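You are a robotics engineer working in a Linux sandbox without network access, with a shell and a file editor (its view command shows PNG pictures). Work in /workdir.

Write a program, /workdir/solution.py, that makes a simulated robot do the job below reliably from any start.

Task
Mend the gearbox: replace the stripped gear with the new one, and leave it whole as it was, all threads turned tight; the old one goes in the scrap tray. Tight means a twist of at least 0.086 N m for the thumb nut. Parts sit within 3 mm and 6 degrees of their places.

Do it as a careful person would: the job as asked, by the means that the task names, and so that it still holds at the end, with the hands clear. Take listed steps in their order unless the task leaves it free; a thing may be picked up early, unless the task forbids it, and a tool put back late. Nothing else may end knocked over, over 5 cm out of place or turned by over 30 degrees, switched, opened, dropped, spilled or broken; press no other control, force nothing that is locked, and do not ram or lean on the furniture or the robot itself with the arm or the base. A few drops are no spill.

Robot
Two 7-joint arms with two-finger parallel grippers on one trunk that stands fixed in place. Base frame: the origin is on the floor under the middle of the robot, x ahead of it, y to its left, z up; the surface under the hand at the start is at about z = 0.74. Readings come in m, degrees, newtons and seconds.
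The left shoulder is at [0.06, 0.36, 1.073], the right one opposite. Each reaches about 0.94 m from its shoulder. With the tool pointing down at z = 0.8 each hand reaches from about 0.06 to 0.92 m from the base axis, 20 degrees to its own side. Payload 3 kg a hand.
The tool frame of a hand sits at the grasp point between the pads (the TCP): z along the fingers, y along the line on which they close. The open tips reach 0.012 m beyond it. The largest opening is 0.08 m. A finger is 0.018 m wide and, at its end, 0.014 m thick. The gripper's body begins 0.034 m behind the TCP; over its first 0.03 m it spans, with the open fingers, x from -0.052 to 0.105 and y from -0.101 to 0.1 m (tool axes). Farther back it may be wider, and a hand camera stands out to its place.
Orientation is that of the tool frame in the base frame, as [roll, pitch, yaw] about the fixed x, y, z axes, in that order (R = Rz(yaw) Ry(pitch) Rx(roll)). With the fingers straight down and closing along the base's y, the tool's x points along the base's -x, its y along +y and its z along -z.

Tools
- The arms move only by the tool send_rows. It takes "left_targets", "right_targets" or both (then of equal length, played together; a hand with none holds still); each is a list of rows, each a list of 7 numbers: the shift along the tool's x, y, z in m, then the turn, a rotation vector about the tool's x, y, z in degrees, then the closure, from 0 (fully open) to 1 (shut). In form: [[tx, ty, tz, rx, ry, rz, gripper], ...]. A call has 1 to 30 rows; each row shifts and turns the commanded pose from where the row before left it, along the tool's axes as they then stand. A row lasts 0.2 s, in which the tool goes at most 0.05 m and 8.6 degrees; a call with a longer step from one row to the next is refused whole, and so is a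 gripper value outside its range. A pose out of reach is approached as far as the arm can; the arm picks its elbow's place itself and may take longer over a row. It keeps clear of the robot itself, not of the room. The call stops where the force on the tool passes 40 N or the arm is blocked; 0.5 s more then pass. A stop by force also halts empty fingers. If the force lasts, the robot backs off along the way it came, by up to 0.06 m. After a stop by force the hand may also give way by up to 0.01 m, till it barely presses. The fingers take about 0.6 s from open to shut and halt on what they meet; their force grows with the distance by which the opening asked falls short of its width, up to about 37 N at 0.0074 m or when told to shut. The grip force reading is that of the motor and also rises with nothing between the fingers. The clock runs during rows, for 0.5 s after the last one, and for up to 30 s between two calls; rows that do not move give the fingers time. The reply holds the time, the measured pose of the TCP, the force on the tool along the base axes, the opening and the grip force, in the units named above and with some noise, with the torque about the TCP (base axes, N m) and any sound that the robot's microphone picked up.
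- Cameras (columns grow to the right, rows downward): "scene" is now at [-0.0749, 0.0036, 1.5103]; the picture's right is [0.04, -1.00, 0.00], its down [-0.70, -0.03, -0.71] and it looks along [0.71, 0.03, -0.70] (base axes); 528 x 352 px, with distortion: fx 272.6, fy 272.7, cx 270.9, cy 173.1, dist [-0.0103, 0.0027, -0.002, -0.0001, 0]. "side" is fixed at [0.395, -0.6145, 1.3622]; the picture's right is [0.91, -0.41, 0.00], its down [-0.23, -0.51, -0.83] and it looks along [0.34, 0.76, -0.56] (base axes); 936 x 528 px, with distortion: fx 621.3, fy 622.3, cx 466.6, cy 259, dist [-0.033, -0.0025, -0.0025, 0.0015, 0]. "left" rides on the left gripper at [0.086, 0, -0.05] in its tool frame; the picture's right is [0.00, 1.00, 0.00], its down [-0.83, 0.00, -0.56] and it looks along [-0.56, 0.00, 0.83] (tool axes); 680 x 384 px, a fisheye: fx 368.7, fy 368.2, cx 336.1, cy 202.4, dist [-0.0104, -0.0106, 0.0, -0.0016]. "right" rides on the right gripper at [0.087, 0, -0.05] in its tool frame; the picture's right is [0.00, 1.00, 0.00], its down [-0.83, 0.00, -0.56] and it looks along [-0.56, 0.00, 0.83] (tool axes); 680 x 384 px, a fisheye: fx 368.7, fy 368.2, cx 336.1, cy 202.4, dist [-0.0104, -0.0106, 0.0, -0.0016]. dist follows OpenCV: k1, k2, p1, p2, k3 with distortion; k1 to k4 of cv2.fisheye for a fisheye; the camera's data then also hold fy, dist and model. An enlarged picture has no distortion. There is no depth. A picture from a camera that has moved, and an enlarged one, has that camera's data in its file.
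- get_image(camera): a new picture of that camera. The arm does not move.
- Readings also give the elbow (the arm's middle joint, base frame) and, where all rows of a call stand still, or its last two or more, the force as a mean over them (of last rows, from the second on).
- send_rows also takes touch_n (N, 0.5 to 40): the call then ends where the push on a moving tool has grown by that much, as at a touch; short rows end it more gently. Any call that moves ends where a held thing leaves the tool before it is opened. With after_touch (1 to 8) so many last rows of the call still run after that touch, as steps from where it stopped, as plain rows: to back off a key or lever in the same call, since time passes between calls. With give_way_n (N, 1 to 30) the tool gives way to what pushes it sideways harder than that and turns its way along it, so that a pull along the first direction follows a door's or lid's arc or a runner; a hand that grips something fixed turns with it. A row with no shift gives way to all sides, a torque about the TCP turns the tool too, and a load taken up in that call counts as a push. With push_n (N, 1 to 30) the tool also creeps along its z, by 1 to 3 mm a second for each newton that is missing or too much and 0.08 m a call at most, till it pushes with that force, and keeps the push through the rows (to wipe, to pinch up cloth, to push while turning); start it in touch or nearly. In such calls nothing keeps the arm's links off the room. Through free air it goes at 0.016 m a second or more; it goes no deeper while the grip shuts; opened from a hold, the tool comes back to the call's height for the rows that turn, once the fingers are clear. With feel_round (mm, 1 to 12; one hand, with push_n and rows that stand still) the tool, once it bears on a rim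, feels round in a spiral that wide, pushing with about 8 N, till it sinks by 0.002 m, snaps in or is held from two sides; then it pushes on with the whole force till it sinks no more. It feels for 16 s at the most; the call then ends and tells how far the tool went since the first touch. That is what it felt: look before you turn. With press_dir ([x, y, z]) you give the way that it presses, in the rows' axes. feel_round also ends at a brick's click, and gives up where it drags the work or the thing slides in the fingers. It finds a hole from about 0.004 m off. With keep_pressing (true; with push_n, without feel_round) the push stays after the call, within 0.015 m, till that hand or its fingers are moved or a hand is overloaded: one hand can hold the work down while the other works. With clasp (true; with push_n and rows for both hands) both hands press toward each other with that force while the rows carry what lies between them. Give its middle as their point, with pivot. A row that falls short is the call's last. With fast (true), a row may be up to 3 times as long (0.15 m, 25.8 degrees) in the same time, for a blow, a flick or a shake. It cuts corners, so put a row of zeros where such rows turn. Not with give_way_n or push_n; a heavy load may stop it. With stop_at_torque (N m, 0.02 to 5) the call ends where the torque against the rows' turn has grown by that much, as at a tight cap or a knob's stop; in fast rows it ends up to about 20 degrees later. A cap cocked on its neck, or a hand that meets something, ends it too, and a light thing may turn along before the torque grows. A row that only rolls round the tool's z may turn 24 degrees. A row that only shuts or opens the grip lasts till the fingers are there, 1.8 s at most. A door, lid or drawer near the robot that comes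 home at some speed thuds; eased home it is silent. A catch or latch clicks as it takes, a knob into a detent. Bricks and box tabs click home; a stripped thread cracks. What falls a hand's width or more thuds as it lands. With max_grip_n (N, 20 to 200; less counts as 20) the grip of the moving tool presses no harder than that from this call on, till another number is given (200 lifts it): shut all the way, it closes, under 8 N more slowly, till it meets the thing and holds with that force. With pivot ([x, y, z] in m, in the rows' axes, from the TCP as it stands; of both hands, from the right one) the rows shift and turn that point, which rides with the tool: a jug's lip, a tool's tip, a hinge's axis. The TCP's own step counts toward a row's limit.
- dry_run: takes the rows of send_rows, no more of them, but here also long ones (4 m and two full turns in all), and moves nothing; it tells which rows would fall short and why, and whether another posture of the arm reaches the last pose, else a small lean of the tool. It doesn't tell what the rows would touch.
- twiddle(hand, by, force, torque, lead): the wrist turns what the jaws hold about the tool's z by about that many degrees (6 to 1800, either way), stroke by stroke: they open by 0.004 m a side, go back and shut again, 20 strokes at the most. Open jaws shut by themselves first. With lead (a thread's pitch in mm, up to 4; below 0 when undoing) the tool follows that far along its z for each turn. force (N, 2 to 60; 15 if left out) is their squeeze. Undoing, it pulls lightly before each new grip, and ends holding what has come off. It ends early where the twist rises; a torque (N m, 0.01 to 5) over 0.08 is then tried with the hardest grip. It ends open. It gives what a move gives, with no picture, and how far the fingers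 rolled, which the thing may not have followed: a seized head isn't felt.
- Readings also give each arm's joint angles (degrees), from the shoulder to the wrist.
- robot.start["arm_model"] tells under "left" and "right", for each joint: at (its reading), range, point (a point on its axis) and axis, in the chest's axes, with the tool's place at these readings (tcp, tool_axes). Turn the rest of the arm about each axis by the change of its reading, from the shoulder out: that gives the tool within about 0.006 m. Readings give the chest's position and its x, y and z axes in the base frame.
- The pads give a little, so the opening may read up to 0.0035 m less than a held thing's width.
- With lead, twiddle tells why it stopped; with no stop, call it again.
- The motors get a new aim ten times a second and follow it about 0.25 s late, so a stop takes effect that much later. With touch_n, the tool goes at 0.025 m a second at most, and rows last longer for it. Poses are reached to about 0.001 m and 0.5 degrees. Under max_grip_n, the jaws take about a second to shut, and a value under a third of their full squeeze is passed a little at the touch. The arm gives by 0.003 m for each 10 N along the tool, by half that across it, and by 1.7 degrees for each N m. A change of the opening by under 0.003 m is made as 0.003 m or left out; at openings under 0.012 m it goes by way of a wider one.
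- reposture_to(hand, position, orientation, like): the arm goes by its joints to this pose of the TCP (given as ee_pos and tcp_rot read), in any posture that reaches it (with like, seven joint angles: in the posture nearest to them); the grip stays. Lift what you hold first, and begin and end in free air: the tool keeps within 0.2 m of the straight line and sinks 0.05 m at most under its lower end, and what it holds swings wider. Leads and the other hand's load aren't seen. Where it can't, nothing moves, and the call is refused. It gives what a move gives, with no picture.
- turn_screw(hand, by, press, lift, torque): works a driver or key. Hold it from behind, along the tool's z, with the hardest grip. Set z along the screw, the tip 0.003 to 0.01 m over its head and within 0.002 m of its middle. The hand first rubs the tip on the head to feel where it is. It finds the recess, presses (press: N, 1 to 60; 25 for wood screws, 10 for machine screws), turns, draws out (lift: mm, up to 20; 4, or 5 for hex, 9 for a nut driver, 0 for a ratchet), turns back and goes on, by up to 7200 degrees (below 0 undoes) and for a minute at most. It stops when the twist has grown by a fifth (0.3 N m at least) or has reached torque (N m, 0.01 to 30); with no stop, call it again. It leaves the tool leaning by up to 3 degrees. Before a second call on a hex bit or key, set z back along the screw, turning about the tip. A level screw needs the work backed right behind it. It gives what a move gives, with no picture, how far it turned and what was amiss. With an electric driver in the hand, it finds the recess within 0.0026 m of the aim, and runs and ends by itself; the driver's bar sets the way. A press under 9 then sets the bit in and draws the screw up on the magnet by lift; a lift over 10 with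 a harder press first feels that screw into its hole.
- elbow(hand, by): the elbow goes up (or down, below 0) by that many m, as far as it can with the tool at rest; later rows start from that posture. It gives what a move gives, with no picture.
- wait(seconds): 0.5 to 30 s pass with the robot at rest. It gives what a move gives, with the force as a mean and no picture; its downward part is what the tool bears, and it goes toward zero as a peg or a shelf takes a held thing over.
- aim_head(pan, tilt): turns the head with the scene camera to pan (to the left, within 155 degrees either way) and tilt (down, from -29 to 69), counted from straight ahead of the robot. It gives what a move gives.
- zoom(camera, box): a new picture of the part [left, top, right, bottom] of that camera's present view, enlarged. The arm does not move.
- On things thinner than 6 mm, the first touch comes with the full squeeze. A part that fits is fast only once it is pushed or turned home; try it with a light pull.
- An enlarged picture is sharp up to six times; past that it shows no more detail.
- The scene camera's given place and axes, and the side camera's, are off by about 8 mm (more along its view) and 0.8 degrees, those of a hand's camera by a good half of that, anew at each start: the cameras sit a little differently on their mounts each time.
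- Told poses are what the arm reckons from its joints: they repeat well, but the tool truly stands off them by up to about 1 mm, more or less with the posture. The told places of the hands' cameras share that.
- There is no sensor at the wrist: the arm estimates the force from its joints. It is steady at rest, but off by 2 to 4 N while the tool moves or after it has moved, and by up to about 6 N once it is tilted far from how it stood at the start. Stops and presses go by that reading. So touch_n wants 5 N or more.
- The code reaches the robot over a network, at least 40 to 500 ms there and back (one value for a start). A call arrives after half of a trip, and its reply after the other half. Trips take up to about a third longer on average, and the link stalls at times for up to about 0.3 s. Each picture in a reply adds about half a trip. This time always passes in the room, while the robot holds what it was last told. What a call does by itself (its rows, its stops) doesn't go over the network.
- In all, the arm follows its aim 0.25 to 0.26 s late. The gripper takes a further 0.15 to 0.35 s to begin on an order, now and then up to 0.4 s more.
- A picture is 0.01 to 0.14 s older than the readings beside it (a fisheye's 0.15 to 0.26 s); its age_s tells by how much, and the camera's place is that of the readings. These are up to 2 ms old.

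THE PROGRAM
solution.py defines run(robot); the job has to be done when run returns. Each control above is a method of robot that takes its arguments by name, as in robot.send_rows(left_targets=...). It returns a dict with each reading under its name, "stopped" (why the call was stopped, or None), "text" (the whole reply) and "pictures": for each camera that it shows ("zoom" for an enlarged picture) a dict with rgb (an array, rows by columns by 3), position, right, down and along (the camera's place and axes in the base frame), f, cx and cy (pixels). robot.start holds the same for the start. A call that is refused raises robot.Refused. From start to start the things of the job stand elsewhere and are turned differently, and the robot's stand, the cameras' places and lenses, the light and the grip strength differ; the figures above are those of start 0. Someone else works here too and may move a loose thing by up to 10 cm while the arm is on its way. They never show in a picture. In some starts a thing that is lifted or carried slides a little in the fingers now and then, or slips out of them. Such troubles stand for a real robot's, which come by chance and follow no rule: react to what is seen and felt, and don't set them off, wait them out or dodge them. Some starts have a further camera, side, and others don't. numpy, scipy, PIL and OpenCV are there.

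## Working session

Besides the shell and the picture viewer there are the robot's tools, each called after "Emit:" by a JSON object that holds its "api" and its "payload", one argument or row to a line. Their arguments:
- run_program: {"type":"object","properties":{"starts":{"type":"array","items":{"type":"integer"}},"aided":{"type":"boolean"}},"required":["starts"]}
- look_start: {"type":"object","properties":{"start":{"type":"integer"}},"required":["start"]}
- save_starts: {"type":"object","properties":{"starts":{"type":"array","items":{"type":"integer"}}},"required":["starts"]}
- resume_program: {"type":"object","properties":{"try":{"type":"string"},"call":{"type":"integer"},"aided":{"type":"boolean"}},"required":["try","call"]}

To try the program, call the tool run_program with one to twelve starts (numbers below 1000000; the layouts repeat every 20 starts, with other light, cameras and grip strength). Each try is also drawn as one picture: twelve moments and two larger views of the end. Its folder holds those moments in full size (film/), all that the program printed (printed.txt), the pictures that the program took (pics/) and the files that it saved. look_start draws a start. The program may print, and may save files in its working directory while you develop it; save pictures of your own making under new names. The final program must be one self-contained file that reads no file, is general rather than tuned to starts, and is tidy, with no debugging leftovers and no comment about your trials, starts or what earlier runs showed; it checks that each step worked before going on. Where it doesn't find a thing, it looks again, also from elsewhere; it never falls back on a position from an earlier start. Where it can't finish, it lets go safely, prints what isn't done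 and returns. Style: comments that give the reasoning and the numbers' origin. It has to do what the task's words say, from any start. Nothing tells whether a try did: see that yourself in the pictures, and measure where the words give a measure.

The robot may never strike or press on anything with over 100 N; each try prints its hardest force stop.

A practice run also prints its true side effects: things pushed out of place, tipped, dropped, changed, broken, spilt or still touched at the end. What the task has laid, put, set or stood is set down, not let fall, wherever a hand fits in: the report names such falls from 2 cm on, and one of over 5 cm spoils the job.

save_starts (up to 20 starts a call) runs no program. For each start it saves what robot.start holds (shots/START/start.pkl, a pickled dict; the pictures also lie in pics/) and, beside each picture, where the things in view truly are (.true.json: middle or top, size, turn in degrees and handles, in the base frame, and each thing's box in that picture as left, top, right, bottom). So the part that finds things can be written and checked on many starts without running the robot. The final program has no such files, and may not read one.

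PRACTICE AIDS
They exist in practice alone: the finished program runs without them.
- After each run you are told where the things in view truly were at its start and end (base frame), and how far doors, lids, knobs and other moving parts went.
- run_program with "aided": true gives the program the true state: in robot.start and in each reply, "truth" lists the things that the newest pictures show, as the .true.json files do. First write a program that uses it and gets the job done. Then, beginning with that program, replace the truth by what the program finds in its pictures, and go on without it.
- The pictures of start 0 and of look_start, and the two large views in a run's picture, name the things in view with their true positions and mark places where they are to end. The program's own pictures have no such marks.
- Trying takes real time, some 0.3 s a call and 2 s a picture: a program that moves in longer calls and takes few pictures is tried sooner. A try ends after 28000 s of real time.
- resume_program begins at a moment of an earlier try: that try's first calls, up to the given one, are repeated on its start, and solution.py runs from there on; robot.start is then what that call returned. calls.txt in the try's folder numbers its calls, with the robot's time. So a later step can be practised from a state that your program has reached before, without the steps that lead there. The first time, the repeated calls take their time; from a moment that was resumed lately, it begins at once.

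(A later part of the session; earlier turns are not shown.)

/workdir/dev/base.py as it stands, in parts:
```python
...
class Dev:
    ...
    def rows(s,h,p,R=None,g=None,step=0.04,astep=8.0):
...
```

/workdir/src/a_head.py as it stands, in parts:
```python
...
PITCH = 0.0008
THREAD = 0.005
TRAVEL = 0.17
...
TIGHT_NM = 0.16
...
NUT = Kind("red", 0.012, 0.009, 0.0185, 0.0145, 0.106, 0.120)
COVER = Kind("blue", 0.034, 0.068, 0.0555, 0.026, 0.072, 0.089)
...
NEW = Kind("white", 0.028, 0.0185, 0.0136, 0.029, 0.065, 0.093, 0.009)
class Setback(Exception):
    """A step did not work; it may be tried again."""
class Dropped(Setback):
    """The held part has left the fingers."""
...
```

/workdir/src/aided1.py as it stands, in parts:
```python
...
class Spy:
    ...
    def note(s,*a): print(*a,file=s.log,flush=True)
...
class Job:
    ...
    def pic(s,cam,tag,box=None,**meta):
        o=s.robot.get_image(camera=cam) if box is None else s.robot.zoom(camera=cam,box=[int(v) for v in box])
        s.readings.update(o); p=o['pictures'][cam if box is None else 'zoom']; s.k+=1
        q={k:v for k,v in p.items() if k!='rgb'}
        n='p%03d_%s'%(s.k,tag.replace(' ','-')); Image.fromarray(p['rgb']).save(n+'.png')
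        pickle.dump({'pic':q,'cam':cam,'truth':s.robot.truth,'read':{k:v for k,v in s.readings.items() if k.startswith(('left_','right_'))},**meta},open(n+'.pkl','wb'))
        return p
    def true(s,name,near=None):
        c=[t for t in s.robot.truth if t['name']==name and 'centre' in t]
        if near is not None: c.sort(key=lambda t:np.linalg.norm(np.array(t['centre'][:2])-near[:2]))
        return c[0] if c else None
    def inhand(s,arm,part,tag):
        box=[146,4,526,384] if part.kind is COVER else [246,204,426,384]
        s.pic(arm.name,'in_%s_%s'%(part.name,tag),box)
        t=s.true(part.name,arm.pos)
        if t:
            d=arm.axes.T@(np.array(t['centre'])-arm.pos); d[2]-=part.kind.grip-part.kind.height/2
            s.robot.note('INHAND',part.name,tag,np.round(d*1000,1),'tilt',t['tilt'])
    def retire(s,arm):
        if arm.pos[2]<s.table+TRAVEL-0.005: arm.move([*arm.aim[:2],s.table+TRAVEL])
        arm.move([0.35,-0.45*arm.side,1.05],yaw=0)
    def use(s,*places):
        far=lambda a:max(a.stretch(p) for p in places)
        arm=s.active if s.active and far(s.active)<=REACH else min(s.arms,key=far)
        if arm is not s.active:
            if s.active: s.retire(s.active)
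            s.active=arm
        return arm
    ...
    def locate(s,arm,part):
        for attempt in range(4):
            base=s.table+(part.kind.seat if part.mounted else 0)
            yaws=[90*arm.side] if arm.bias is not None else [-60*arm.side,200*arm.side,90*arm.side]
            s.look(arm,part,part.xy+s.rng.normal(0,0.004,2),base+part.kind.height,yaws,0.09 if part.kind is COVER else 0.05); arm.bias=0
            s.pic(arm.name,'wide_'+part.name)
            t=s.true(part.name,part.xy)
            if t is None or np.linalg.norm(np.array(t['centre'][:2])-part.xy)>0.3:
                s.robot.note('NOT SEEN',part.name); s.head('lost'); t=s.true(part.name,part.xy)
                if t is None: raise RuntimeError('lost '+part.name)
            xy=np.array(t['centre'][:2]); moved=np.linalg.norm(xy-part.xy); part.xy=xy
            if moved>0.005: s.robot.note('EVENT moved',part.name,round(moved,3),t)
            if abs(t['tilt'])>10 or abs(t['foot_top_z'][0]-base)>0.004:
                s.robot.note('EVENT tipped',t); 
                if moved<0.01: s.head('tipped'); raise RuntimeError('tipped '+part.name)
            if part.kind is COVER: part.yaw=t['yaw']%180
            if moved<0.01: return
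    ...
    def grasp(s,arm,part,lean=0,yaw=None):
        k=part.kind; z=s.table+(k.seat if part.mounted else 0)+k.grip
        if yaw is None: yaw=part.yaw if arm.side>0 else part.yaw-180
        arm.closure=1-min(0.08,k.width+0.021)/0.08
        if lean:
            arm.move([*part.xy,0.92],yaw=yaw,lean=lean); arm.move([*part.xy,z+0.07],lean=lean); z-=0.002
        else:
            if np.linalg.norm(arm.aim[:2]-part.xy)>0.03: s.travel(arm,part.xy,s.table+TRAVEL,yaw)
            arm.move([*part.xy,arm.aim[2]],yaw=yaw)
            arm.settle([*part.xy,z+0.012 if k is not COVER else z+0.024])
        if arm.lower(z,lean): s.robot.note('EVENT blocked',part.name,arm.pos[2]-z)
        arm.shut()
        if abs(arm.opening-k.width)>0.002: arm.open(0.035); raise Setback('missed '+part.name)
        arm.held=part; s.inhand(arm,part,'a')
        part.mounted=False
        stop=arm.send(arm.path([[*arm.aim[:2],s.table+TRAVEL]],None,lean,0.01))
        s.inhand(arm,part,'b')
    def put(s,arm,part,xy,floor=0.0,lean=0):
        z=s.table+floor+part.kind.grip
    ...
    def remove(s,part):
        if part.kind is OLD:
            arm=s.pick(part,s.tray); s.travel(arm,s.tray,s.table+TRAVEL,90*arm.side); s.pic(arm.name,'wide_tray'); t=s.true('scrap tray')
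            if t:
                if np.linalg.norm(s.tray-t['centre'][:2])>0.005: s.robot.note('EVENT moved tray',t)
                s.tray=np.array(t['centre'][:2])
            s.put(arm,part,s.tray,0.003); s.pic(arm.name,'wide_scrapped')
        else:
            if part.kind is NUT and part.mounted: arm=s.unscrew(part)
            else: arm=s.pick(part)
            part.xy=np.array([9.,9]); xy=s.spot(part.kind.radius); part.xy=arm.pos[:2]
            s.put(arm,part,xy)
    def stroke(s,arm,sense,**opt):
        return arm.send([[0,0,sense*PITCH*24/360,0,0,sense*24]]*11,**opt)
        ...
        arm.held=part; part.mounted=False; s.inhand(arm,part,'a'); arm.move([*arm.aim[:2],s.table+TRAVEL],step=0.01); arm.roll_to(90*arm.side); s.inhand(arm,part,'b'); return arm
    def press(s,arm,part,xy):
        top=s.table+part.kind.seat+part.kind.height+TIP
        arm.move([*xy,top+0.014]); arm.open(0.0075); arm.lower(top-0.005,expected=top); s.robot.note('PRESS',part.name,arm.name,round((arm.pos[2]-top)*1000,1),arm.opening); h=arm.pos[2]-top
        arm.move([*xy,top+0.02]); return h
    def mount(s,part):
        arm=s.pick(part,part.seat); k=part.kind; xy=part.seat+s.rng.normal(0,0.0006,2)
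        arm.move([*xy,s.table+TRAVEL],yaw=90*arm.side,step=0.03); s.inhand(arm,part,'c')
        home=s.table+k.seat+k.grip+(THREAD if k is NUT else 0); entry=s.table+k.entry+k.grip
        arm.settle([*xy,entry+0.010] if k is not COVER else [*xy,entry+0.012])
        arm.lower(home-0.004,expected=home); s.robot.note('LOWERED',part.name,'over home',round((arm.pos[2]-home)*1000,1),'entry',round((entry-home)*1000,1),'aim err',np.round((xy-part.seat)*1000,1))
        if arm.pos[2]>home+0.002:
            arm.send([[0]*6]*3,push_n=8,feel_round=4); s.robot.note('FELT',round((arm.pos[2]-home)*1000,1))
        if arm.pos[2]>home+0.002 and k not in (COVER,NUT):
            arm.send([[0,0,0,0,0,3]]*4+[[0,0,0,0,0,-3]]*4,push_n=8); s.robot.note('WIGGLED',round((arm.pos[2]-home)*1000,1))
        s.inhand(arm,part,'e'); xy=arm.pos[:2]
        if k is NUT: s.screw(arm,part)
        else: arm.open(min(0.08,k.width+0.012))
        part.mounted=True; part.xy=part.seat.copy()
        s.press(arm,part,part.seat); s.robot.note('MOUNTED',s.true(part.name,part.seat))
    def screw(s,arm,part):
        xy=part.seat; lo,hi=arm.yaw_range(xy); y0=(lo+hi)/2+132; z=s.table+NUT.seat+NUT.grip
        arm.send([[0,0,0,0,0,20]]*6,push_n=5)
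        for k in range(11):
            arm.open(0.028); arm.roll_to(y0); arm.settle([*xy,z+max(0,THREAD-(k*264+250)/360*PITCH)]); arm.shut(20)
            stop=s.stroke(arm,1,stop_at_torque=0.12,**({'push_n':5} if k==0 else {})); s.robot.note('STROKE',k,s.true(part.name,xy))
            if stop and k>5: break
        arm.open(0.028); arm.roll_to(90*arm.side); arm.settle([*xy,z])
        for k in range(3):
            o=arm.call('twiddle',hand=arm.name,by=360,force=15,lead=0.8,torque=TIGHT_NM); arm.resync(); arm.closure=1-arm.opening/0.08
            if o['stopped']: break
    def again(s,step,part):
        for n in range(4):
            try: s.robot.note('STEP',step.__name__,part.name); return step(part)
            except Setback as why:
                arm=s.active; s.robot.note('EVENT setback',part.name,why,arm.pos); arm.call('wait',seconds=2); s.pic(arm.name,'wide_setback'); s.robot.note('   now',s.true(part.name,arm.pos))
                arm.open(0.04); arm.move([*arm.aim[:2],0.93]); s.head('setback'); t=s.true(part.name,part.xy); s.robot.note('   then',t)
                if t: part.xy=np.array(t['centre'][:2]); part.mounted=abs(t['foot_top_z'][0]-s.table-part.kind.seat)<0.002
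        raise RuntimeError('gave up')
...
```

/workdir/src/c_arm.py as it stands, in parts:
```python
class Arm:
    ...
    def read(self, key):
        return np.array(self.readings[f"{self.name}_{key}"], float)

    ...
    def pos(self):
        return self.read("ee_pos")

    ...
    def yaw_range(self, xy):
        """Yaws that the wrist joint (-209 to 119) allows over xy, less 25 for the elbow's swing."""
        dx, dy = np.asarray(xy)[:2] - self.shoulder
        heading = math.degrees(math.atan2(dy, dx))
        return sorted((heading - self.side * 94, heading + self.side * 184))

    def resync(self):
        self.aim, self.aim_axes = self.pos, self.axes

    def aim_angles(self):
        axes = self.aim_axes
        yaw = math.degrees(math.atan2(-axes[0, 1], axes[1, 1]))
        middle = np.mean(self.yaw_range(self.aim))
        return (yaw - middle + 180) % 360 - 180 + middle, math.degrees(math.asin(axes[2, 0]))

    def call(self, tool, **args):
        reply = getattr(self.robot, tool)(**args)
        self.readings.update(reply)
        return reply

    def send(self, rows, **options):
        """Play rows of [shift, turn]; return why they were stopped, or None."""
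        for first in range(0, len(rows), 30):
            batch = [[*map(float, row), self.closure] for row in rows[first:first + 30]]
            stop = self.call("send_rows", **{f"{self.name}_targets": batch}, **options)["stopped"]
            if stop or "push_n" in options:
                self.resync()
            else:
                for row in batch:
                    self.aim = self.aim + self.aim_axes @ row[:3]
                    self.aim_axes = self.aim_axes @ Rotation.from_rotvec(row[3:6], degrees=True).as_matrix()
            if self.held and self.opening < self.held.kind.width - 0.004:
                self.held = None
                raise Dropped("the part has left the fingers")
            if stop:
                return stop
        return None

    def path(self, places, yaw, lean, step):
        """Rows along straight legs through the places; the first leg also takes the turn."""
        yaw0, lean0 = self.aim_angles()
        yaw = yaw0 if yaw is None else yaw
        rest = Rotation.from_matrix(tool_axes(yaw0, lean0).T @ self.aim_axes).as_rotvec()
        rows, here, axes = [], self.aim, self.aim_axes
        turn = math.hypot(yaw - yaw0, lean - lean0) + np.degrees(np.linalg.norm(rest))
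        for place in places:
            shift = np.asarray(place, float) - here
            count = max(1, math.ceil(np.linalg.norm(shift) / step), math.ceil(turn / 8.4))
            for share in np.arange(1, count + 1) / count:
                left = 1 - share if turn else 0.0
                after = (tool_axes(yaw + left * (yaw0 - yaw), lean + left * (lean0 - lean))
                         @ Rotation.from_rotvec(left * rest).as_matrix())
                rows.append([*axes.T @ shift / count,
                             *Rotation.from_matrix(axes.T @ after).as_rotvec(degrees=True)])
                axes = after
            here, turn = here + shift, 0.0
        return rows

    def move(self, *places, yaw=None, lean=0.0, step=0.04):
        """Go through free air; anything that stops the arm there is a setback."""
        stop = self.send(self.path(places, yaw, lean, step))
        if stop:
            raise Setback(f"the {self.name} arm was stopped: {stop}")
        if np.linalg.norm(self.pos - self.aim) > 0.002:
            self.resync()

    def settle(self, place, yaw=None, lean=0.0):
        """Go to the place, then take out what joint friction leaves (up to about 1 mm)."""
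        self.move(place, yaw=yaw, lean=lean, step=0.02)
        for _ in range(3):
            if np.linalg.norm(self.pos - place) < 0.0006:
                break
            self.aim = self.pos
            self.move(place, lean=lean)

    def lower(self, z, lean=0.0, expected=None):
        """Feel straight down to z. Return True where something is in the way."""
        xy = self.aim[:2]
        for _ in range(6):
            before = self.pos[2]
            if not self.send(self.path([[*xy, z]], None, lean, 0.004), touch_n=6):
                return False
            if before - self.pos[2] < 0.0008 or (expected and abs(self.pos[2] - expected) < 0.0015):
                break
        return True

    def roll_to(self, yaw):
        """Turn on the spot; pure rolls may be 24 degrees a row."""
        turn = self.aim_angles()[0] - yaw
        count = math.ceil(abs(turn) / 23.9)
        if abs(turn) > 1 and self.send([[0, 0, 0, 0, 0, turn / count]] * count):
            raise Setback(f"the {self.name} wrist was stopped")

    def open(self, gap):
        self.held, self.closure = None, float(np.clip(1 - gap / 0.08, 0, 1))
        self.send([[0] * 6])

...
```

```bash
cd /workdir && grep -n "STEP" -A1 runs/013_start8/log.txt | grep "#" | awk '{for(i=1;i<=NF;i++) if($i=="t") print $2,$(i+1)}' | tr '\n' ';'; echo; sed -n 1,62p runs/013_start8/log.txt | cut -c1-190 | sed 's/stopped in row.*hand): //' 
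```

```text
#11 20.7;#88 159.0;#163 288.6;#181 316.3;#197 339.9;#210 361.9;#231 390.8;#255 428.4;#281 466.6;#306 505.4;#330 543.3;#411 750.3;
  #1 send r 5  t 2.5 [0.3502, -0.4501, 1.05] [-180.0, 0.0, 180.0] F [0.5, -0.3, 0.3] Tz -0.09 op 0.0799 gf 0.1  
  #2 send l 11  t 6.2 [0.3507, 0.4495, 1.0505] [180.0, 0.0, -179.9] F [-0.8, -1.5, -1.3] Tz 0.07 op 0.0799 gf 0.0  
  #6 send r 13  t 13.1 [0.5924, -0.0966, 0.8899] [179.9, -0.1, -89.9] F [-0.9, -0.3, 1.9] Tz -0.11 op 0.0799 gf 0.0  
  #7 send r 1  t 14.1 [0.5913, -0.0967, 0.8721] [179.9, -0.1, -89.9] F [1.1, -1.3, 1.6] Tz -0.05 op 0.0799 gf 0.0  
  #8 send r 1  t 15.7 [0.5912, -0.0969, 0.8718] [179.9, -0.1, -90.0] F [1.0, -1.3, 1.2] Tz -0.04 op 0.007 gf 0.0  
  #9 send r 5 {'touch_n': 6} t 17.7 [0.5923, -0.0967, 0.8583] [179.9, -0.1, -89.9] F [-1.5, -0.2, 1.6] Tz -0.09 op 0.007 gf 0.1 STOP the force on the tool chan
PRESS gearbox cover right 0.3 0.007
  #10 send r 1  t 19.5 [0.5921, -0.0951, 0.8782] [-179.9, -0.1, -90.0] F [0.8, -1.3, 0.4] Tz -0.16 op 0.007 gf 0.0  
STEP remove thumb nut
  #11 send r 2  t 20.7 [0.5917, -0.0951, 0.9099] [-179.9, 0.0, -90.0] F [0.8, -0.7, -0.1] Tz -0.19 op 0.007 gf 0.1  
  #12 send r 18  t 25.2 [0.5851, -0.147, 0.987] [-180.0, -0.2, 119.7] F [-1.1, -0.8, -0.7] Tz -0.13 op 0.007 gf 0.1  
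  #14 send r 11  t 28.9 [0.5855, -0.1467, 0.9867] [-179.8, -0.3, 20.3] F [0.2, 0.0, 1.4] Tz -0.2 op 0.007 gf 0.0  
  #16 send r 5  t 31.6 [0.5855, -0.1467, 0.9868] [-179.8, 0.3, -90.4] F [-0.4, -0.5, 0.2] Tz -0.14 op 0.007 gf 0.0  
  #19 send r 3  t 34.4 [0.5924, -0.1485, 0.8902] [-179.8, 0.2, -89.8] F [0.6, -1.8, 1.5] Tz -0.19 op 0.03 gf 0.0  
  #20 send r 7  t 36.6 [0.5923, -0.1476, 0.8898] [-179.9, 0.1, 113.9] F [-0.3, -1.1, 0.3] Tz -0.13 op 0.03 gf 0.1  
  #21 send r 1  t 37.6 [0.5918, -0.1478, 0.871] [179.9, 0.0, 114.4] F [-0.2, -0.2, 1.8] Tz 0.11 op 0.03 gf 0.1  
  #22 send r 1  t 38.6 [0.5925, -0.1492, 0.8728] [179.9, 0.0, 114.4] F [-0.7, -0.1, 0.8] Tz -0.04 op 0.03 gf 0.0  
  #23 send r 1  t 39.7 [0.5914, -0.1489, 0.8727] [179.9, 0.0, 114.4] F [-0.1, -0.9, 0.1] Tz -0.1 op 0.03 gf 0.0  
  #24 send r 1  t 40.7 [0.5914, -0.149, 0.8726] [179.9, 0.0, 114.4] F [-0.1, -1.0, 0.0] Tz -0.1 op 0.03 gf 0.0  
  #25 send r 1  t 41.7 [0.5925, -0.1488, 0.8606] [179.9, -0.1, 114.4] F [0.0, -1.4, 1.0] Tz 0.05 op 0.03 gf 0.0  
  #26 send r 1 {'max_grip_n': 30} t 43.3 [0.5918, -0.1491, 0.8607] [-180.0, -0.1, 114.4] F [0.9, -1.0, 0.6] Tz 0.0 op 0.0192 gf 26.1  
  #27 send r 11  t 46.3 [0.5913, -0.149, 0.8612] [-180.0, 0.1, 18.6] F [-2.6, 0.0, -1.0] Tz -0.01 op 0.0192 gf 26.5  
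  #28 send r 1  t 47.8 [0.5925, -0.1492, 0.8621] [179.9, 0.1, 18.5] F [-0.2, 0.0, 0.6] Tz -0.08 op 0.0281 gf 0.1  
  #29 send r 12  t 51.2 [0.5922, -0.1493, 0.8614] [179.8, -0.1, 114.2] F [-0.4, -1.0, 0.9] Tz -0.17 op 0.0281 gf 0.1  
  #30 send r 1  t 52.2 [0.5921, -0.1493, 0.8614] [179.8, 0.0, 114.4] F [-0.7, -1.2, 1.2] Tz -0.18 op 0.0281 gf 0.0  
  #31 send r 1 {'max_grip_n': 20} t 54.1 [0.5918, -0.1494, 0.8614] [179.8, 0.0, 114.5] F [-0.9, -1.2, 1.4] Tz -0.16 op 0.0192 gf 18.2  
  #32 send r 11  t 57.1 [0.5913, -0.149, 0.8621] [179.9, 0.1, 18.8] F [-3.8, -0.4, -2.1] Tz -0.18 op 0.0181 gf 18.7  
  #33 send r 1  t 58.3 [0.5924, -0.1491, 0.8629] [179.9, 0.1, 18.4] F [-1.2, -0.2, -0.6] Tz -0.13 op 0.0281 gf 0.2  
  #34 send r 12  t 61.7 [0.5919, -0.1492, 0.8627] [-180.0, -0.2, 114.4] F [1.5, -0.7, -0.1] Tz -0.09 op 0.0281 gf 0.1  
  #35 send r 1  t 62.7 [0.592, -0.149, 0.8626] [179.9, -0.2, 114.6] F [1.2, -0.5, 0.4] Tz -0.09 op 0.0281 gf 0.0  
  #36 send r 1  t 63.7 [0.5918, -0.1488, 0.8616] [179.9, -0.2, 114.6] F [1.9, -1.0, 1.3] Tz -0.12 op 0.0281 gf 0.1  
  #37 send r 1 {'max_grip_n': 20} t 65.4 [0.5916, -0.1492, 0.8616] [-179.9, -0.2, 114.6] F [2.2, -0.9, 1.3] Tz -0.09 op 0.0181 gf 19.0  
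  #38 send r 11  t 68.4 [0.5913, -0.1491, 0.8622] [179.9, -0.1, 18.9] F [-2.6, 0.0, 0.2] Tz -0.09 op 0.0181 gf 18.7  
  #39 send r 1  t 69.6 [0.5924, -0.1492, 0.8633] [179.9, -0.1, 18.4] F [-0.6, 0.4, 0.6] Tz -0.17 op 0.0281 gf 0.0  
  #40 send r 12  t 72.8 [0.5925, -0.1488, 0.8626] [-180.0, -0.1, 114.2] F [0.3, -0.1, 0.0] Tz -0.23 op 0.0281 gf 0.1  
  #41 send r 1  t 73.9 [0.5926, -0.1488, 0.8627] [180.0, -0.1, 114.8] F [0.5, -0.6, 0.0] Tz -0.23 op 0.0281 gf 0.1  
  #42 send r 1  t 74.9 [0.5914, -0.1487, 0.8627] [180.0, -0.1, 114.8] F [-0.2, -0.3, -0.6] Tz -0.24 op 0.0281 gf 0.1  
  #43 send r 1  t 75.9 [0.5925, -0.1496, 0.8626] [180.0, -0.1, 114.7] F [-0.4, -0.3, 0.6] Tz -0.18 op 0.0281 gf 0.0  
  #44 send r 1  t 76.9 [0.5915, -0.1487, 0.8614] [180.0, -0.1, 114.7] F [0.3, -0.5, 0.8] Tz -0.21 op 0.0281 gf 0.0  
  #45 send r 1 {'max_grip_n': 20} t 78.6 [0.5915, -0.1487, 0.8614] [180.0, -0.1, 114.7] F [0.1, -0.5, 0.9] Tz -0.21 op 0.0181 gf 19.1  
  #46 send r 11  t 82.3 [0.5919, -0.1489, 0.8619] [179.9, 0.0, 18.5] F [0.7, -0.3, -2.2] Tz -0.05 op 0.0181 gf 18.7  
  #47 send r 1  t 84.5 [0.592, -0.1488, 0.8631] [179.9, 0.0, 18.5] F [0.7, -0.7, 0.4] Tz -0.1 op 0.0281 gf 0.0  
  #48 send r 12  t 87.8 [0.5915, -0.149, 0.8629] [180.0, -0.3, 113.9] F [-1.7, 0.3, -0.6] Tz -0.15 op 0.0281 gf 0.1  
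  #49 send r 1  t 88.8 [0.5916, -0.1489, 0.8629] [-180.0, -0.3, 114.4] F [-2.3, -0.1, -0.2] Tz -0.1 op 0.0281 gf 0.0  
  #50 send r 1 {'max_grip_n': 20} t 90.8 [0.5918, -0.1488, 0.8629] [179.9, -0.2, 114.5] F [-1.9, 0.2, 0.1] Tz -0.1 op 0.0181 gf 19.3  
  #51 send r 11  t 93.9 [0.5917, -0.1488, 0.8635] [-179.9, 0.1, 18.6] F [1.2, -1.0, -3.1] Tz -0.08 op 0.0181 gf 18.4  
  #52 send r 1  t 95.1 [0.5918, -0.1488, 0.8644] [-179.9, 0.1, 18.4] F [-0.5, -0.9, -0.2] Tz -0.06 op 0.0281 gf 0.1  
  #53 send r 12  t 98.3 [0.5913, -0.1487, 0.864] [179.9, -0.2, 114.1] F [-1.0, -0.9, 0.0] Tz -0.12 op 0.0281 gf 0.0  
  #54 send r 1  t 99.3 [0.5913, -0.1487, 0.864] [179.9, -0.2, 114.7] F [-0.4, -1.1, 0.3] Tz -0.14 op 0.0281 gf 0.1  
  #55 send r 1  t 100.3 [0.5924, -0.1498, 0.8639] [179.9, -0.2, 114.7] F [-0.6, -0.9, 0.5] Tz -0.14 op 0.0281 gf 0.0  
  #56 send r 1  t 101.3 [0.5922, -0.1485, 0.8626] [179.9, -0.2, 114.7] F [-0.5, -0.4, 0.6] Tz -0.17 op 0.0281 gf 0.0  
  #57 send r 1  t 102.4 [0.5914, -0.1485, 0.8642] [179.8, -0.2, 114.7] F [-0.4, -0.5, 0.5] Tz -0.21 op 0.0281 gf 0.0  
  #58 send r 1 {'max_grip_n': 20} t 104.2 [0.5915, -0.1483, 0.8641] [179.9, -0.2, 114.7] F [0.1, 2.7, 0.6] Tz -0.23 op 0.0181 gf 19.7  
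  #59 send r 11  t 107.3 [0.5921, -0.1488, 0.8644] [-179.9, 0.0, 18.7] F [0.9, -0.4, 0.5] Tz -0.12 op 0.0181 gf 19.0  
  #60 send r 1  t 108.5 [0.592, -0.1487, 0.8644] [-179.9, 0.0, 18.5] F [0.2, -0.4, -0.1] Tz -0.12 op 0.0281 gf 0.1  
  #61 send r 12  t 111.7 [0.5917, -0.1491, 0.8645] [-180.0, 0.1, 113.9] F [-1.1, 0.7, 1.2] Tz -0.04 op 0.0281 gf 0.0  
  #62 send r 1  t 112.8 [0.5918, -0.1488, 0.8647] [179.9, 0.2, 114.5] F [-1.1, 0.3, 1.4] Tz -0.05 op 0.0281 gf 0.1  
  #63 send r 1  t 113.8 [0.5917, -0.1488, 0.8647] [179.9, 0.2, 114.5] F [-1.1, 0.4, 1.4] Tz -0.05 op 0.0281 gf 0.0  
  #64 send r 1  t 114.8 [0.5918, -0.1488, 0.8637] [179.9, 0.2, 114.5] F [-0.3, 0.7, 2.2] Tz -0.03 op 0.0281 gf 0.1  
  #65 send r 1 {'max_grip_n': 20} t 116.4 [0.592, -0.1495, 0.8637] [179.9, 0.2, 114.5] F [-0.6, 0.8, 1.4] Tz -0.01 op 0.0181 gf 18.9  
  #66 send r 11  t 119.5 [0.5909, -0.1493, 0.8643] [-179.9, 0.1, 19.0] F [-1.7, -2.2, 1.2] Tz -0.03 op 0.0181 gf 19.0  
  #67 send r 1  t 120.9 [0.592, -0.1491, 0.8644] [-179.9, 0.1, 18.6] F [0.4, -1.1, 0.6] Tz 0.04 op 0.0281 gf 0.0  
```

```bash
cd /workdir && awk '/STEP mount thumb/{n++} n==1' runs/013_start8/log.txt | sed 's/stopped in row\(.*\) (right hand): /\1/' | cut -c1-210 | sed -n 10,85p
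```

```text
INHAND thumb nut a [-0.6 -0.3  0.4] tilt 0
  #340 send r 16  t 559.7 [0.4335, -0.0909, 0.91] [179.9, 0.0, -90.0] F [-0.4, 0.0, -0.7] Tz -0.26 op 0.0181 gf 25.3  
INHAND thumb nut b [-0.9 -0.5  0.5] tilt 0
  #342 send r 6  t 562.5 [0.5931, -0.1515, 0.9098] [179.9, 0.0, -89.9] F [-1.9, -0.1, 0.2] Tz -0.02 op 0.0181 gf 26.2  
INHAND thumb nut c [-0.5  0.1  0.3] tilt 0
  #344 send r 2  t 564.5 [0.5916, -0.1503, 0.8839] [179.9, 0.0, -90.0] F [-0.7, -1.3, 1.1] Tz 0.04 op 0.0181 gf 26.6  
  #345 send r 1  t 565.5 [0.5925, -0.1508, 0.8849] [179.9, 0.0, -90.0] F [0.5, -1.4, -0.2] Tz -0.01 op 0.0181 gf 26.3  
  #346 send r 1  t 566.5 [0.5911, -0.1496, 0.8846] [179.9, 0.0, -90.0] F [0.4, -1.1, -0.3] Tz -0.05 op 0.0181 gf 26.6  
  #347 send r 1  t 567.5 [0.5925, -0.1507, 0.8845] [179.9, 0.0, -90.0] F [-0.3, -1.0, 0.5] Tz -0.05 op 0.0181 gf 25.9  
  #348 send r 6 {'touch_n': 6} t 569.3 [0.5925, -0.1504, 0.8724] [179.8, 0.0, -90.0] F [-1.0, -0.6, -0.4] Tz 0.0 op 0.0181 gf 26.9 STOP  5the force on the tool changed by as much as was asked; the commanded pos
  #349 send r 3 {'touch_n': 6} t 570.6 [0.5925, -0.1502, 0.8722] [179.8, 0.0, -90.0] F [-0.7, -0.6, -0.9] Tz -0.02 op 0.0181 gf 26.1 STOP  2the force on the tool changed by as much as was asked; the commanded p
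LOWERED thumb nut over home 6.7 entry 9.0 aim err [-0.2 -1. ]
  #350 send r 3 {'push_n': 8, 'feel_round': 4} t 573.1 [0.5917, -0.1496, 0.8657] [179.9, 0.0, -90.0] F [0.5, -0.1, 0.1] Tz 0.0 op 0.0181 gf 26.5 STOP  3it sank and bears again, or is held from two sides; the co
FELT 0.2
INHAND thumb nut e [-0.6 -0.3  0.2] tilt 0
  #352 send r 6 {'push_n': 5} t 576.1 [0.591, -0.1484, 0.8656] [180.0, 0.1, 149.9] F [-4.0, 1.0, 3.9] Tz -0.08 op 0.0181 gf 26.6  
  #353 send r 1  t 578.2 [0.5911, -0.1484, 0.8656] [180.0, 0.1, 149.9] F [-0.1, -1.2, 2.3] Tz -0.07 op 0.0281 gf 0.0  
  #354 send r 10  t 581.0 [0.5917, -0.1495, 0.864] [179.9, 0.0, 19.1] F [-0.5, 0.3, -0.4] Tz -0.09 op 0.0281 gf 0.1  
  #355 send r 1  t 582.0 [0.5926, -0.1508, 0.8633] [179.9, -0.1, 18.8] F [-0.4, -0.1, 0.8] Tz -0.24 op 0.0281 gf 0.1  
  #356 send r 1  t 583.0 [0.5927, -0.1485, 0.8655] [179.9, -0.1, 18.8] F [-0.7, -1.0, -0.7] Tz -0.22 op 0.0281 gf 0.0  
  #357 send r 1  t 584.1 [0.5916, -0.1488, 0.8644] [179.9, -0.1, 18.8] F [-0.4, -1.0, 0.7] Tz -0.19 op 0.0281 gf 0.0  
  #358 send r 1  t 585.1 [0.5915, -0.1491, 0.8648] [179.9, -0.1, 18.8] F [-0.4, -0.5, 0.6] Tz -0.19 op 0.0281 gf 0.1  
  #359 send r 1 {'max_grip_n': 20} t 586.9 [0.5915, -0.1491, 0.8649] [-180.0, 0.4, 18.8] F [-1.3, 0.2, 0.4] Tz -0.15 op 0.0181 gf 17.1  
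  #360 send r 11 {'stop_at_torque': 0.12, 'push_n': 5} t 588.6 [0.5916, -0.1489, 0.8648] [-179.8, 0.3, -32.2] F [-0.9, -1.5, 0.1] Tz -0.14 op 0.0181 gf 17.3 STOP  3the torque grew by the amount asked; the comma
STROKE 0 {'name': 'thumb nut', 'centre': [0.592, -0.149, 0.856], 'size': [0.018, 0.018, 0.012], 'yaw': -122.0, 'tilt': 0, 'foot_top_z': [0.85, 0.862]}
  #361 send r 1  t 589.9 [0.5916, -0.1489, 0.8648] [-179.8, 0.4, -32.2] F [-0.7, -0.9, 0.0] Tz -0.15 op 0.0281 gf 0.1  
  #362 send r 3  t 591.3 [0.5912, -0.1493, 0.8644] [-179.5, 0.1, 19.3] F [-0.1, -1.7, 0.0] Tz -0.13 op 0.0281 gf 0.0  
  #363 send r 1  t 592.3 [0.5923, -0.1489, 0.8643] [-180.0, 0.0, 18.9] F [-0.3, -0.8, 0.6] Tz -0.14 op 0.0281 gf 0.0  
  #364 send r 1 {'max_grip_n': 20} t 594.0 [0.592, -0.1489, 0.8644] [-179.9, 0.0, 18.9] F [-0.9, -1.3, 0.8] Tz -0.13 op 0.0181 gf 18.9  
  #365 send r 11 {'stop_at_torque': 0.12} t 596.4 [0.5918, -0.1494, 0.8643] [179.9, 0.0, -66.6] F [-1.2, 0.5, 0.9] Tz -0.08 op 0.0181 gf 18.9 STOP  4the torque grew by the amount asked; the commanded pose is no
STROKE 1 {'name': 'thumb nut', 'centre': [0.592, -0.149, 0.856], 'size': [0.018, 0.018, 0.012], 'yaw': 159.0, 'tilt': 0, 'foot_top_z': [0.85, 0.862]}
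  #366 send r 1  t 597.8 [0.5918, -0.1493, 0.8643] [179.9, 0.0, -66.6] F [-1.0, 0.4, 0.7] Tz -0.09 op 0.0281 gf 0.1  
  #367 send r 4  t 599.4 [0.5922, -0.1494, 0.8645] [-179.9, 0.0, 18.9] F [-0.3, 0.4, 0.5] Tz -0.02 op 0.0281 gf 0.1  
  #368 send r 1  t 600.4 [0.5919, -0.1486, 0.8637] [-179.8, 0.1, 18.4] F [-1.0, 0.0, 1.0] Tz 0.02 op 0.0281 gf 0.1  
  #369 send r 1 {'max_grip_n': 20} t 602.3 [0.592, -0.1488, 0.8636] [-179.8, 0.1, 18.4] F [-0.6, -0.3, 0.9] Tz -0.01 op 0.0181 gf 19.5  
  #370 send r 11 {'stop_at_torque': 0.12} t 605.3 [0.5916, -0.1485, 0.8631] [179.9, 0.0, 114.1] F [-5.1, -1.6, 2.4] Tz 0.07 op 0.0181 gf 19.0  
STROKE 2 {'name': 'thumb nut', 'centre': [0.592, -0.149, 0.856], 'size': [0.018, 0.018, 0.012], 'yaw': -111.0, 'tilt': 0, 'foot_top_z': [0.85, 0.862]}
  #371 send r 1  t 607.2 [0.5916, -0.1485, 0.8632] [179.9, 0.0, 114.0] F [-0.1, -0.3, 0.1] Tz 0.09 op 0.0281 gf 0.0  
  #372 send r 12  t 610.4 [0.5917, -0.149, 0.8629] [179.9, 0.2, 18.9] F [-0.6, 0.1, 0.9] Tz -0.2 op 0.0281 gf 0.1  
  #373 send r 1  t 611.4 [0.5919, -0.149, 0.8628] [-180.0, 0.2, 18.3] F [-0.7, -0.6, 0.6] Tz -0.12 op 0.0281 gf 0.0  
  #374 send r 1 {'max_grip_n': 20} t 613.0 [0.5919, -0.1487, 0.8628] [-180.0, 0.2, 18.3] F [-0.9, -0.2, 0.4] Tz -0.13 op 0.0181 gf 18.6  
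  #375 send r 11 {'stop_at_torque': 0.12} t 614.3 [0.5919, -0.1488, 0.8628] [-180.0, 0.3, -4.6] F [-0.9, -1.2, 2.2] Tz -0.02 op 0.0181 gf 18.7 STOP  3the torque grew by the amount asked; the commanded pose is n
STROKE 3 {'name': 'thumb nut', 'centre': [0.592, -0.149, 0.856], 'size': [0.018, 0.018, 0.012], 'yaw': -140.0, 'tilt': 0, 'foot_top_z': [0.85, 0.862]}
  #376 send r 1  t 615.6 [0.5919, -0.1489, 0.8628] [-179.9, 0.2, -4.7] F [-0.6, 0.6, 2.4] Tz -0.01 op 0.0281 gf 0.0  
  #377 send r 1  t 616.6 [0.592, -0.1485, 0.8627] [180.0, 0.2, 18.8] F [0.1, -1.1, 1.1] Tz -0.17 op 0.0281 gf 0.1  
  #378 send r 1  t 617.6 [0.5918, -0.1497, 0.8629] [-180.0, 0.2, 18.4] F [-0.6, -1.0, 0.8] Tz -0.14 op 0.0281 gf 0.0  
  #379 send r 1  t 618.6 [0.5916, -0.1485, 0.8615] [-180.0, 0.2, 18.4] F [-1.1, -1.0, 0.9] Tz -0.08 op 0.0281 gf 0.0  
  #380 send r 1  t 619.7 [0.5927, -0.1483, 0.863] [-180.0, 0.2, 18.4] F [-1.6, -1.2, -0.2] Tz -0.12 op 0.0281 gf 0.1  
  #381 send r 1  t 620.7 [0.5916, -0.1498, 0.8629] [-180.0, 0.2, 18.4] F [-1.0, -0.5, 0.3] Tz -0.04 op 0.0281 gf 0.0  
  #382 send r 1 {'max_grip_n': 20} t 622.4 [0.5917, -0.149, 0.863] [-179.9, 0.1, 18.5] F [-1.1, 1.9, 0.5] Tz -0.01 op 0.0192 gf 18.3  
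  #383 send r 11 {'stop_at_torque': 0.12} t 625.4 [0.5915, -0.149, 0.8621] [179.7, -0.2, 114.2] F [-1.6, 3.4, 1.6] Tz 0.01 op 0.0192 gf 18.8  
STROKE 4 {'name': 'thumb nut', 'centre': [0.592, -0.149, 0.855], 'size': [0.018, 0.018, 0.012], 'yaw': -44.0, 'tilt': 0, 'foot_top_z': [0.849, 0.861]}
  #384 send r 1  t 627.6 [0.5916, -0.1493, 0.8622] [179.8, -0.2, 113.7] F [0.4, -1.0, 1.2] Tz -0.01 op 0.0285 gf 0.1  
  #385 send r 12  t 630.9 [0.592, -0.1497, 0.862] [-179.9, -0.3, 18.7] F [-0.5, -1.0, 0.5] Tz -0.14 op 0.0285 gf 0.0  
  #386 send r 1  t 631.9 [0.5918, -0.1498, 0.8616] [-180.0, -0.3, 18.3] F [-0.5, -0.7, 1.1] Tz -0.08 op 0.0285 gf 0.1  
  #387 send r 1  t 632.9 [0.5917, -0.1487, 0.8626] [-180.0, -0.3, 18.3] F [-0.3, -1.1, -0.1] Tz -0.13 op 0.0285 gf 0.0  
  #388 send r 1  t 634.0 [0.5917, -0.1484, 0.8614] [-180.0, -0.3, 18.3] F [0.0, -1.2, 0.1] Tz -0.07 op 0.0285 gf 0.0  
  #389 send r 1  t 635.0 [0.5926, -0.1499, 0.8617] [-180.0, -0.3, 18.3] F [-0.9, -0.6, -0.3] Tz -0.05 op 0.0285 gf 0.1  
  #390 send r 1 {'max_grip_n': 20} t 636.8 [0.5923, -0.1489, 0.8619] [-180.0, -0.3, 18.4] F [0.8, 2.1, 0.1] Tz -0.06 op 0.0192 gf 18.2  
  #391 send r 11 {'stop_at_torque': 0.12} t 640.8 [0.592, -0.1498, 0.8613] [-180.0, 0.1, 114.3] F [-5.1, 1.7, 1.0] Tz 0.03 op 0.0181 gf 17.9  
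STROKE 5 {'name': 'thumb nut', 'centre': [0.592, -0.149, 0.854], 'size': [0.018, 0.018, 0.012], 'yaw': 70.0, 'tilt': 0, 'foot_top_z': [0.848, 0.86]}
  #392 send r 1  t 642.6 [0.592, -0.1498, 0.8613] [-180.0, 0.1, 114.1] F [-0.3, 0.0, 0.8] Tz 0.01 op 0.0281 gf 0.0  
  #393 send r 12  t 645.9 [0.5922, -0.1498, 0.8608] [180.0, 0.1, 18.9] F [-0.6, -0.8, 1.5] Tz -0.09 op 0.0281 gf 0.0  
  #394 send r 1  t 646.9 [0.5923, -0.1503, 0.8609] [179.9, 0.0, 18.6] F [-1.4, -0.5, 0.5] Tz -0.05 op 0.0281 gf 0.0  
  #395 send r 1  t 647.9 [0.5924, -0.1484, 0.862] [179.9, 0.0, 18.7] F [-0.6, 0.0, 0.2] Tz -0.11 op 0.0281 gf 0.1  
  #396 send r 1  t 648.9 [0.5925, -0.1485, 0.8608] [179.9, 0.0, 18.6] F [0.2, -0.1, 1.0] Tz -0.1 op 0.0281 gf 0.1  
  #397 send r 1  t 649.9 [0.5915, -0.1498, 0.8612] [179.9, -0.1, 18.6] F [0.2, 1.2, 0.0] Tz -0.09 op 0.0281 gf 0.0  
  #398 send r 1 {'max_grip_n': 20} t 651.5 [0.5913, -0.1491, 0.8617] [180.0, -0.1, 18.7] F [0.6, 1.9, -0.7] Tz -0.14 op 0.0181 gf 17.3  
  #399 send r 11 {'stop_at_torque': 0.12} t 655.2 [0.5921, -0.149, 0.8611] [179.8, 0.2, -166.5] F [0.5, -0.2, 1.1] Tz -0.08 op 0.0181 gf 16.9 STOP  9the torque grew by the amount asked; the commanded pose is no
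STROKE 6 {'name': 'thumb nut', 'centre': [0.592, -0.149, 0.854], 'size': [0.018, 0.018, 0.012], 'yaw': -121.0, 'tilt': 0, 'foot_top_z': [0.848, 0.86]}
  #400 send r 1  t 656.7 [0.5921, -0.149, 0.8611] [179.8, 0.2, -166.5] F [0.9, -0.4, 0.4] Tz -0.09 op 0.0281 gf 0.0  
  #401 send r 4  t 658.3 [0.5917, -0.1492, 0.8611] [179.9, 0.3, -89.4] F [-1.2, 0.1, -1.0] Tz -0.1 op 0.0281 gf 0.2  
  #402 send r 1  t 659.3 [0.5916, -0.1488, 0.861] [179.9, -0.1, -89.8] F [-0.4, -0.3, 0.7] Tz -0.09 op 0.0281 gf 0.1  
  #403 send r 1  t 660.3 [0.5925, -0.1489, 0.8602] [179.9, -0.1, -89.9] F [-0.9, -0.1, 0.8] Tz -0.08 op 0.0281 gf 0.0  
  #404 twid r 0 {'by': 360, 'force': 15, 'lead': 0.8, 'torque': 0.16} t 681.2 [0.5915, -0.1489, 0.8595] [-179.7, 0.0, 89.7] F [-0.2, -0.6, -0.1] Tz -0.07 op 0.0311 gf 0.2  fingers rolled: 360.0 / strokes: 3
  #405 twid r 0 {'by': 360, 'force': 15, 'lead': 0.8, 'torque': 0.16} t 710.2 [0.5918, -0.1482, 0.8589] [-179.9, -0.1, 89.4] F [-0.6, -1.0, 1.6] Tz -0.17 op 0.0292 gf 0.0  fingers rolled: 360.0 / strokes: 3
```

```bash
cd /workdir && python - <<'E'
s=open('src/c_arm.py').read()
old=s[s.index("    def send(self"):s.index("    def path(self")]
new='''    def send(self, rows, **options):
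        """Play rows of shift, turn and, if given, closure. Return why they were stopped, or None."""
        for first in range(0, len(rows), 30):
            batch = []
            for row in rows[first:first + 30]:
                self.closure = row[6] if len(row) > 6 else self.closure
                batch.append([*map(float, row[:6]), float(self.closure)])
                self.aim = self.aim + self.aim_axes @ row[:3]
                self.aim_axes = self.aim_axes @ Rotation.from_rotvec(row[3:6], degrees=True).as_matrix()
            stop = self.call("send_rows", **{f"{self.name}_targets": batch}, **options)["stopped"]
            if stop and "touch_n" in options:
                self.aim[2] = self.pos[2]
            elif stop:
                self.resync()
            elif "push_n" in options:
                self.aim[2] = self.pos[2] - 0.0003 * options["push_n"]
            if self.held and self.opening < self.held.kind.width - 0.004:
                self.held = None
                raise Dropped("the part has left the fingers")
            if stop:
                return stop
        return None

'''
s=s.replace(old,new)
old=s[s.index("    def settle(self"):s.index("    def lower(self")]
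s=s.replace(old,"")
old=s[s.index("    def roll_to(self"):s.index("    def open(self")]
new='''    def roll(self, yaw):
        """Rows that turn on the spot; such rows may take 24 degrees each."""
        turn = self.aim_angles()[0] - yaw
        count = math.ceil(abs(turn) / 24 - 0.001)
        return [[0, 0, 0, 0, 0, float(np.clip(turn / count, -24, 24))] for _ in range(count)]

    def roll_to(self, yaw):
        if self.send(self.roll(yaw)):
            raise Setback(f"the {self.name} wrist was stopped")

'''
s=s.replace(old,new)
open('src/c_arm.py','w').write(s)
s=open('src/aided1.py').read()
s=s.replace("arm.settle(","arm.move(")
s=s.replace("c=[t for t in s.robot.truth if t['name']==name and 'centre' in t]","c=[{'centre':t.get('top'),**t} for t in s.robot.truth if t['name']==name and ('centre' in t or name=='scrap tray')]")
old=s[s.index("    def stroke(s"):s.index("    def press(s")]
new='''    def stroke(s,arm,sense,y0,force,**opt):
        g=1-0.028/0.08
        return arm.send([[0]*6+[g]]+arm.roll(y0)+[[0]*6+[1]]+[[0,0,sense*PITCH*24/360,0,0,sense*24]]*11,max_grip_n=force,**opt)
    def unscrew(s,part):
        arm=s.use(part.xy); s.locate(arm,part); z=s.table+NUT.seat+NUT.grip
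        lo,hi=arm.yaw_range(part.xy); y0=(lo+hi)/2-132
        arm.closure=1-0.03/0.08; arm.move([*part.xy,z+0.012],[*part.xy,z])
        for k in range(14):
            s.stroke(arm,-1,y0,30 if k==0 or k>=8 else 20)
            if k>=8:
                a=arm.aim.copy()
                if not arm.send(arm.path([arm.aim+[0,0,0.006]],None,0,0.003),touch_n=9): break
                arm.open(0.028); arm.move([*a[:2],z+THREAD])
        arm.held=part; part.mounted=False; s.inhand(arm,part,'a'); arm.move([*arm.aim[:2],s.table+TRAVEL],step=0.015); arm.roll_to(90*arm.side); return arm
'''
s=s.replace(old,new)
s=s.replace("arm.move([*xy,top+0.014]); arm.open(0.0075);","arm.move([*xy,top+0.014]); arm.open(0.0095);")
old=s[s.index("    def screw(s"):s.index("    def again(s")]
new='''    def screw(s,arm,part):
        xy=part.seat; lo,hi=arm.yaw_range(xy); y0=(lo+hi)/2+132; z=s.table+NUT.seat+NUT.grip
        arm.send([[0,0,0,0,0,20]]*6,push_n=5); arm.open(0.028); arm.move([*xy,z+THREAD-0.0002])
        for k in range(8):
            s.stroke(arm,1,y0,20); s.robot.note('STROKE',k,s.true(part.name,xy))
        arm.open(0.028); arm.roll_to(90*arm.side); arm.move([*xy,z])
        n=0
        for k in range(5):
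            o=arm.call('twiddle',hand=arm.name,by=360,force=15,lead=0.8,torque=TIGHT_NM); arm.resync(); arm.closure=1-arm.opening/0.08
            s.robot.note('TWIDDLE',s.true(part.name,xy))
            n+=bool(o['stopped'])
            if n==2: break
'''
s=s.replace(old,new)
s=s.replace("            s.pic(arm.name,'wide_'+part.name)\n","            if part.kind in (COVER,NEW) or attempt: s.pic(arm.name,'wide_'+part.name)\n")
s=s.replace("        s.inhand(arm,part,'b')\n    def put","    def put")
s=s.replace("s.inhand(arm,part,'e'); xy=arm.pos[:2]","xy=arm.pos[:2]")
s=s.replace("step=0.01))","step=0.015))").replace("None,lean,0.01))","None,lean,0.02))")
open('src/aided1.py','w').write(s)
E
cat src/a_head.py src/c_arm.py src/plan.py src/aided1.py > solution.py && python -c "import solution"
```

```text
(no output)
```

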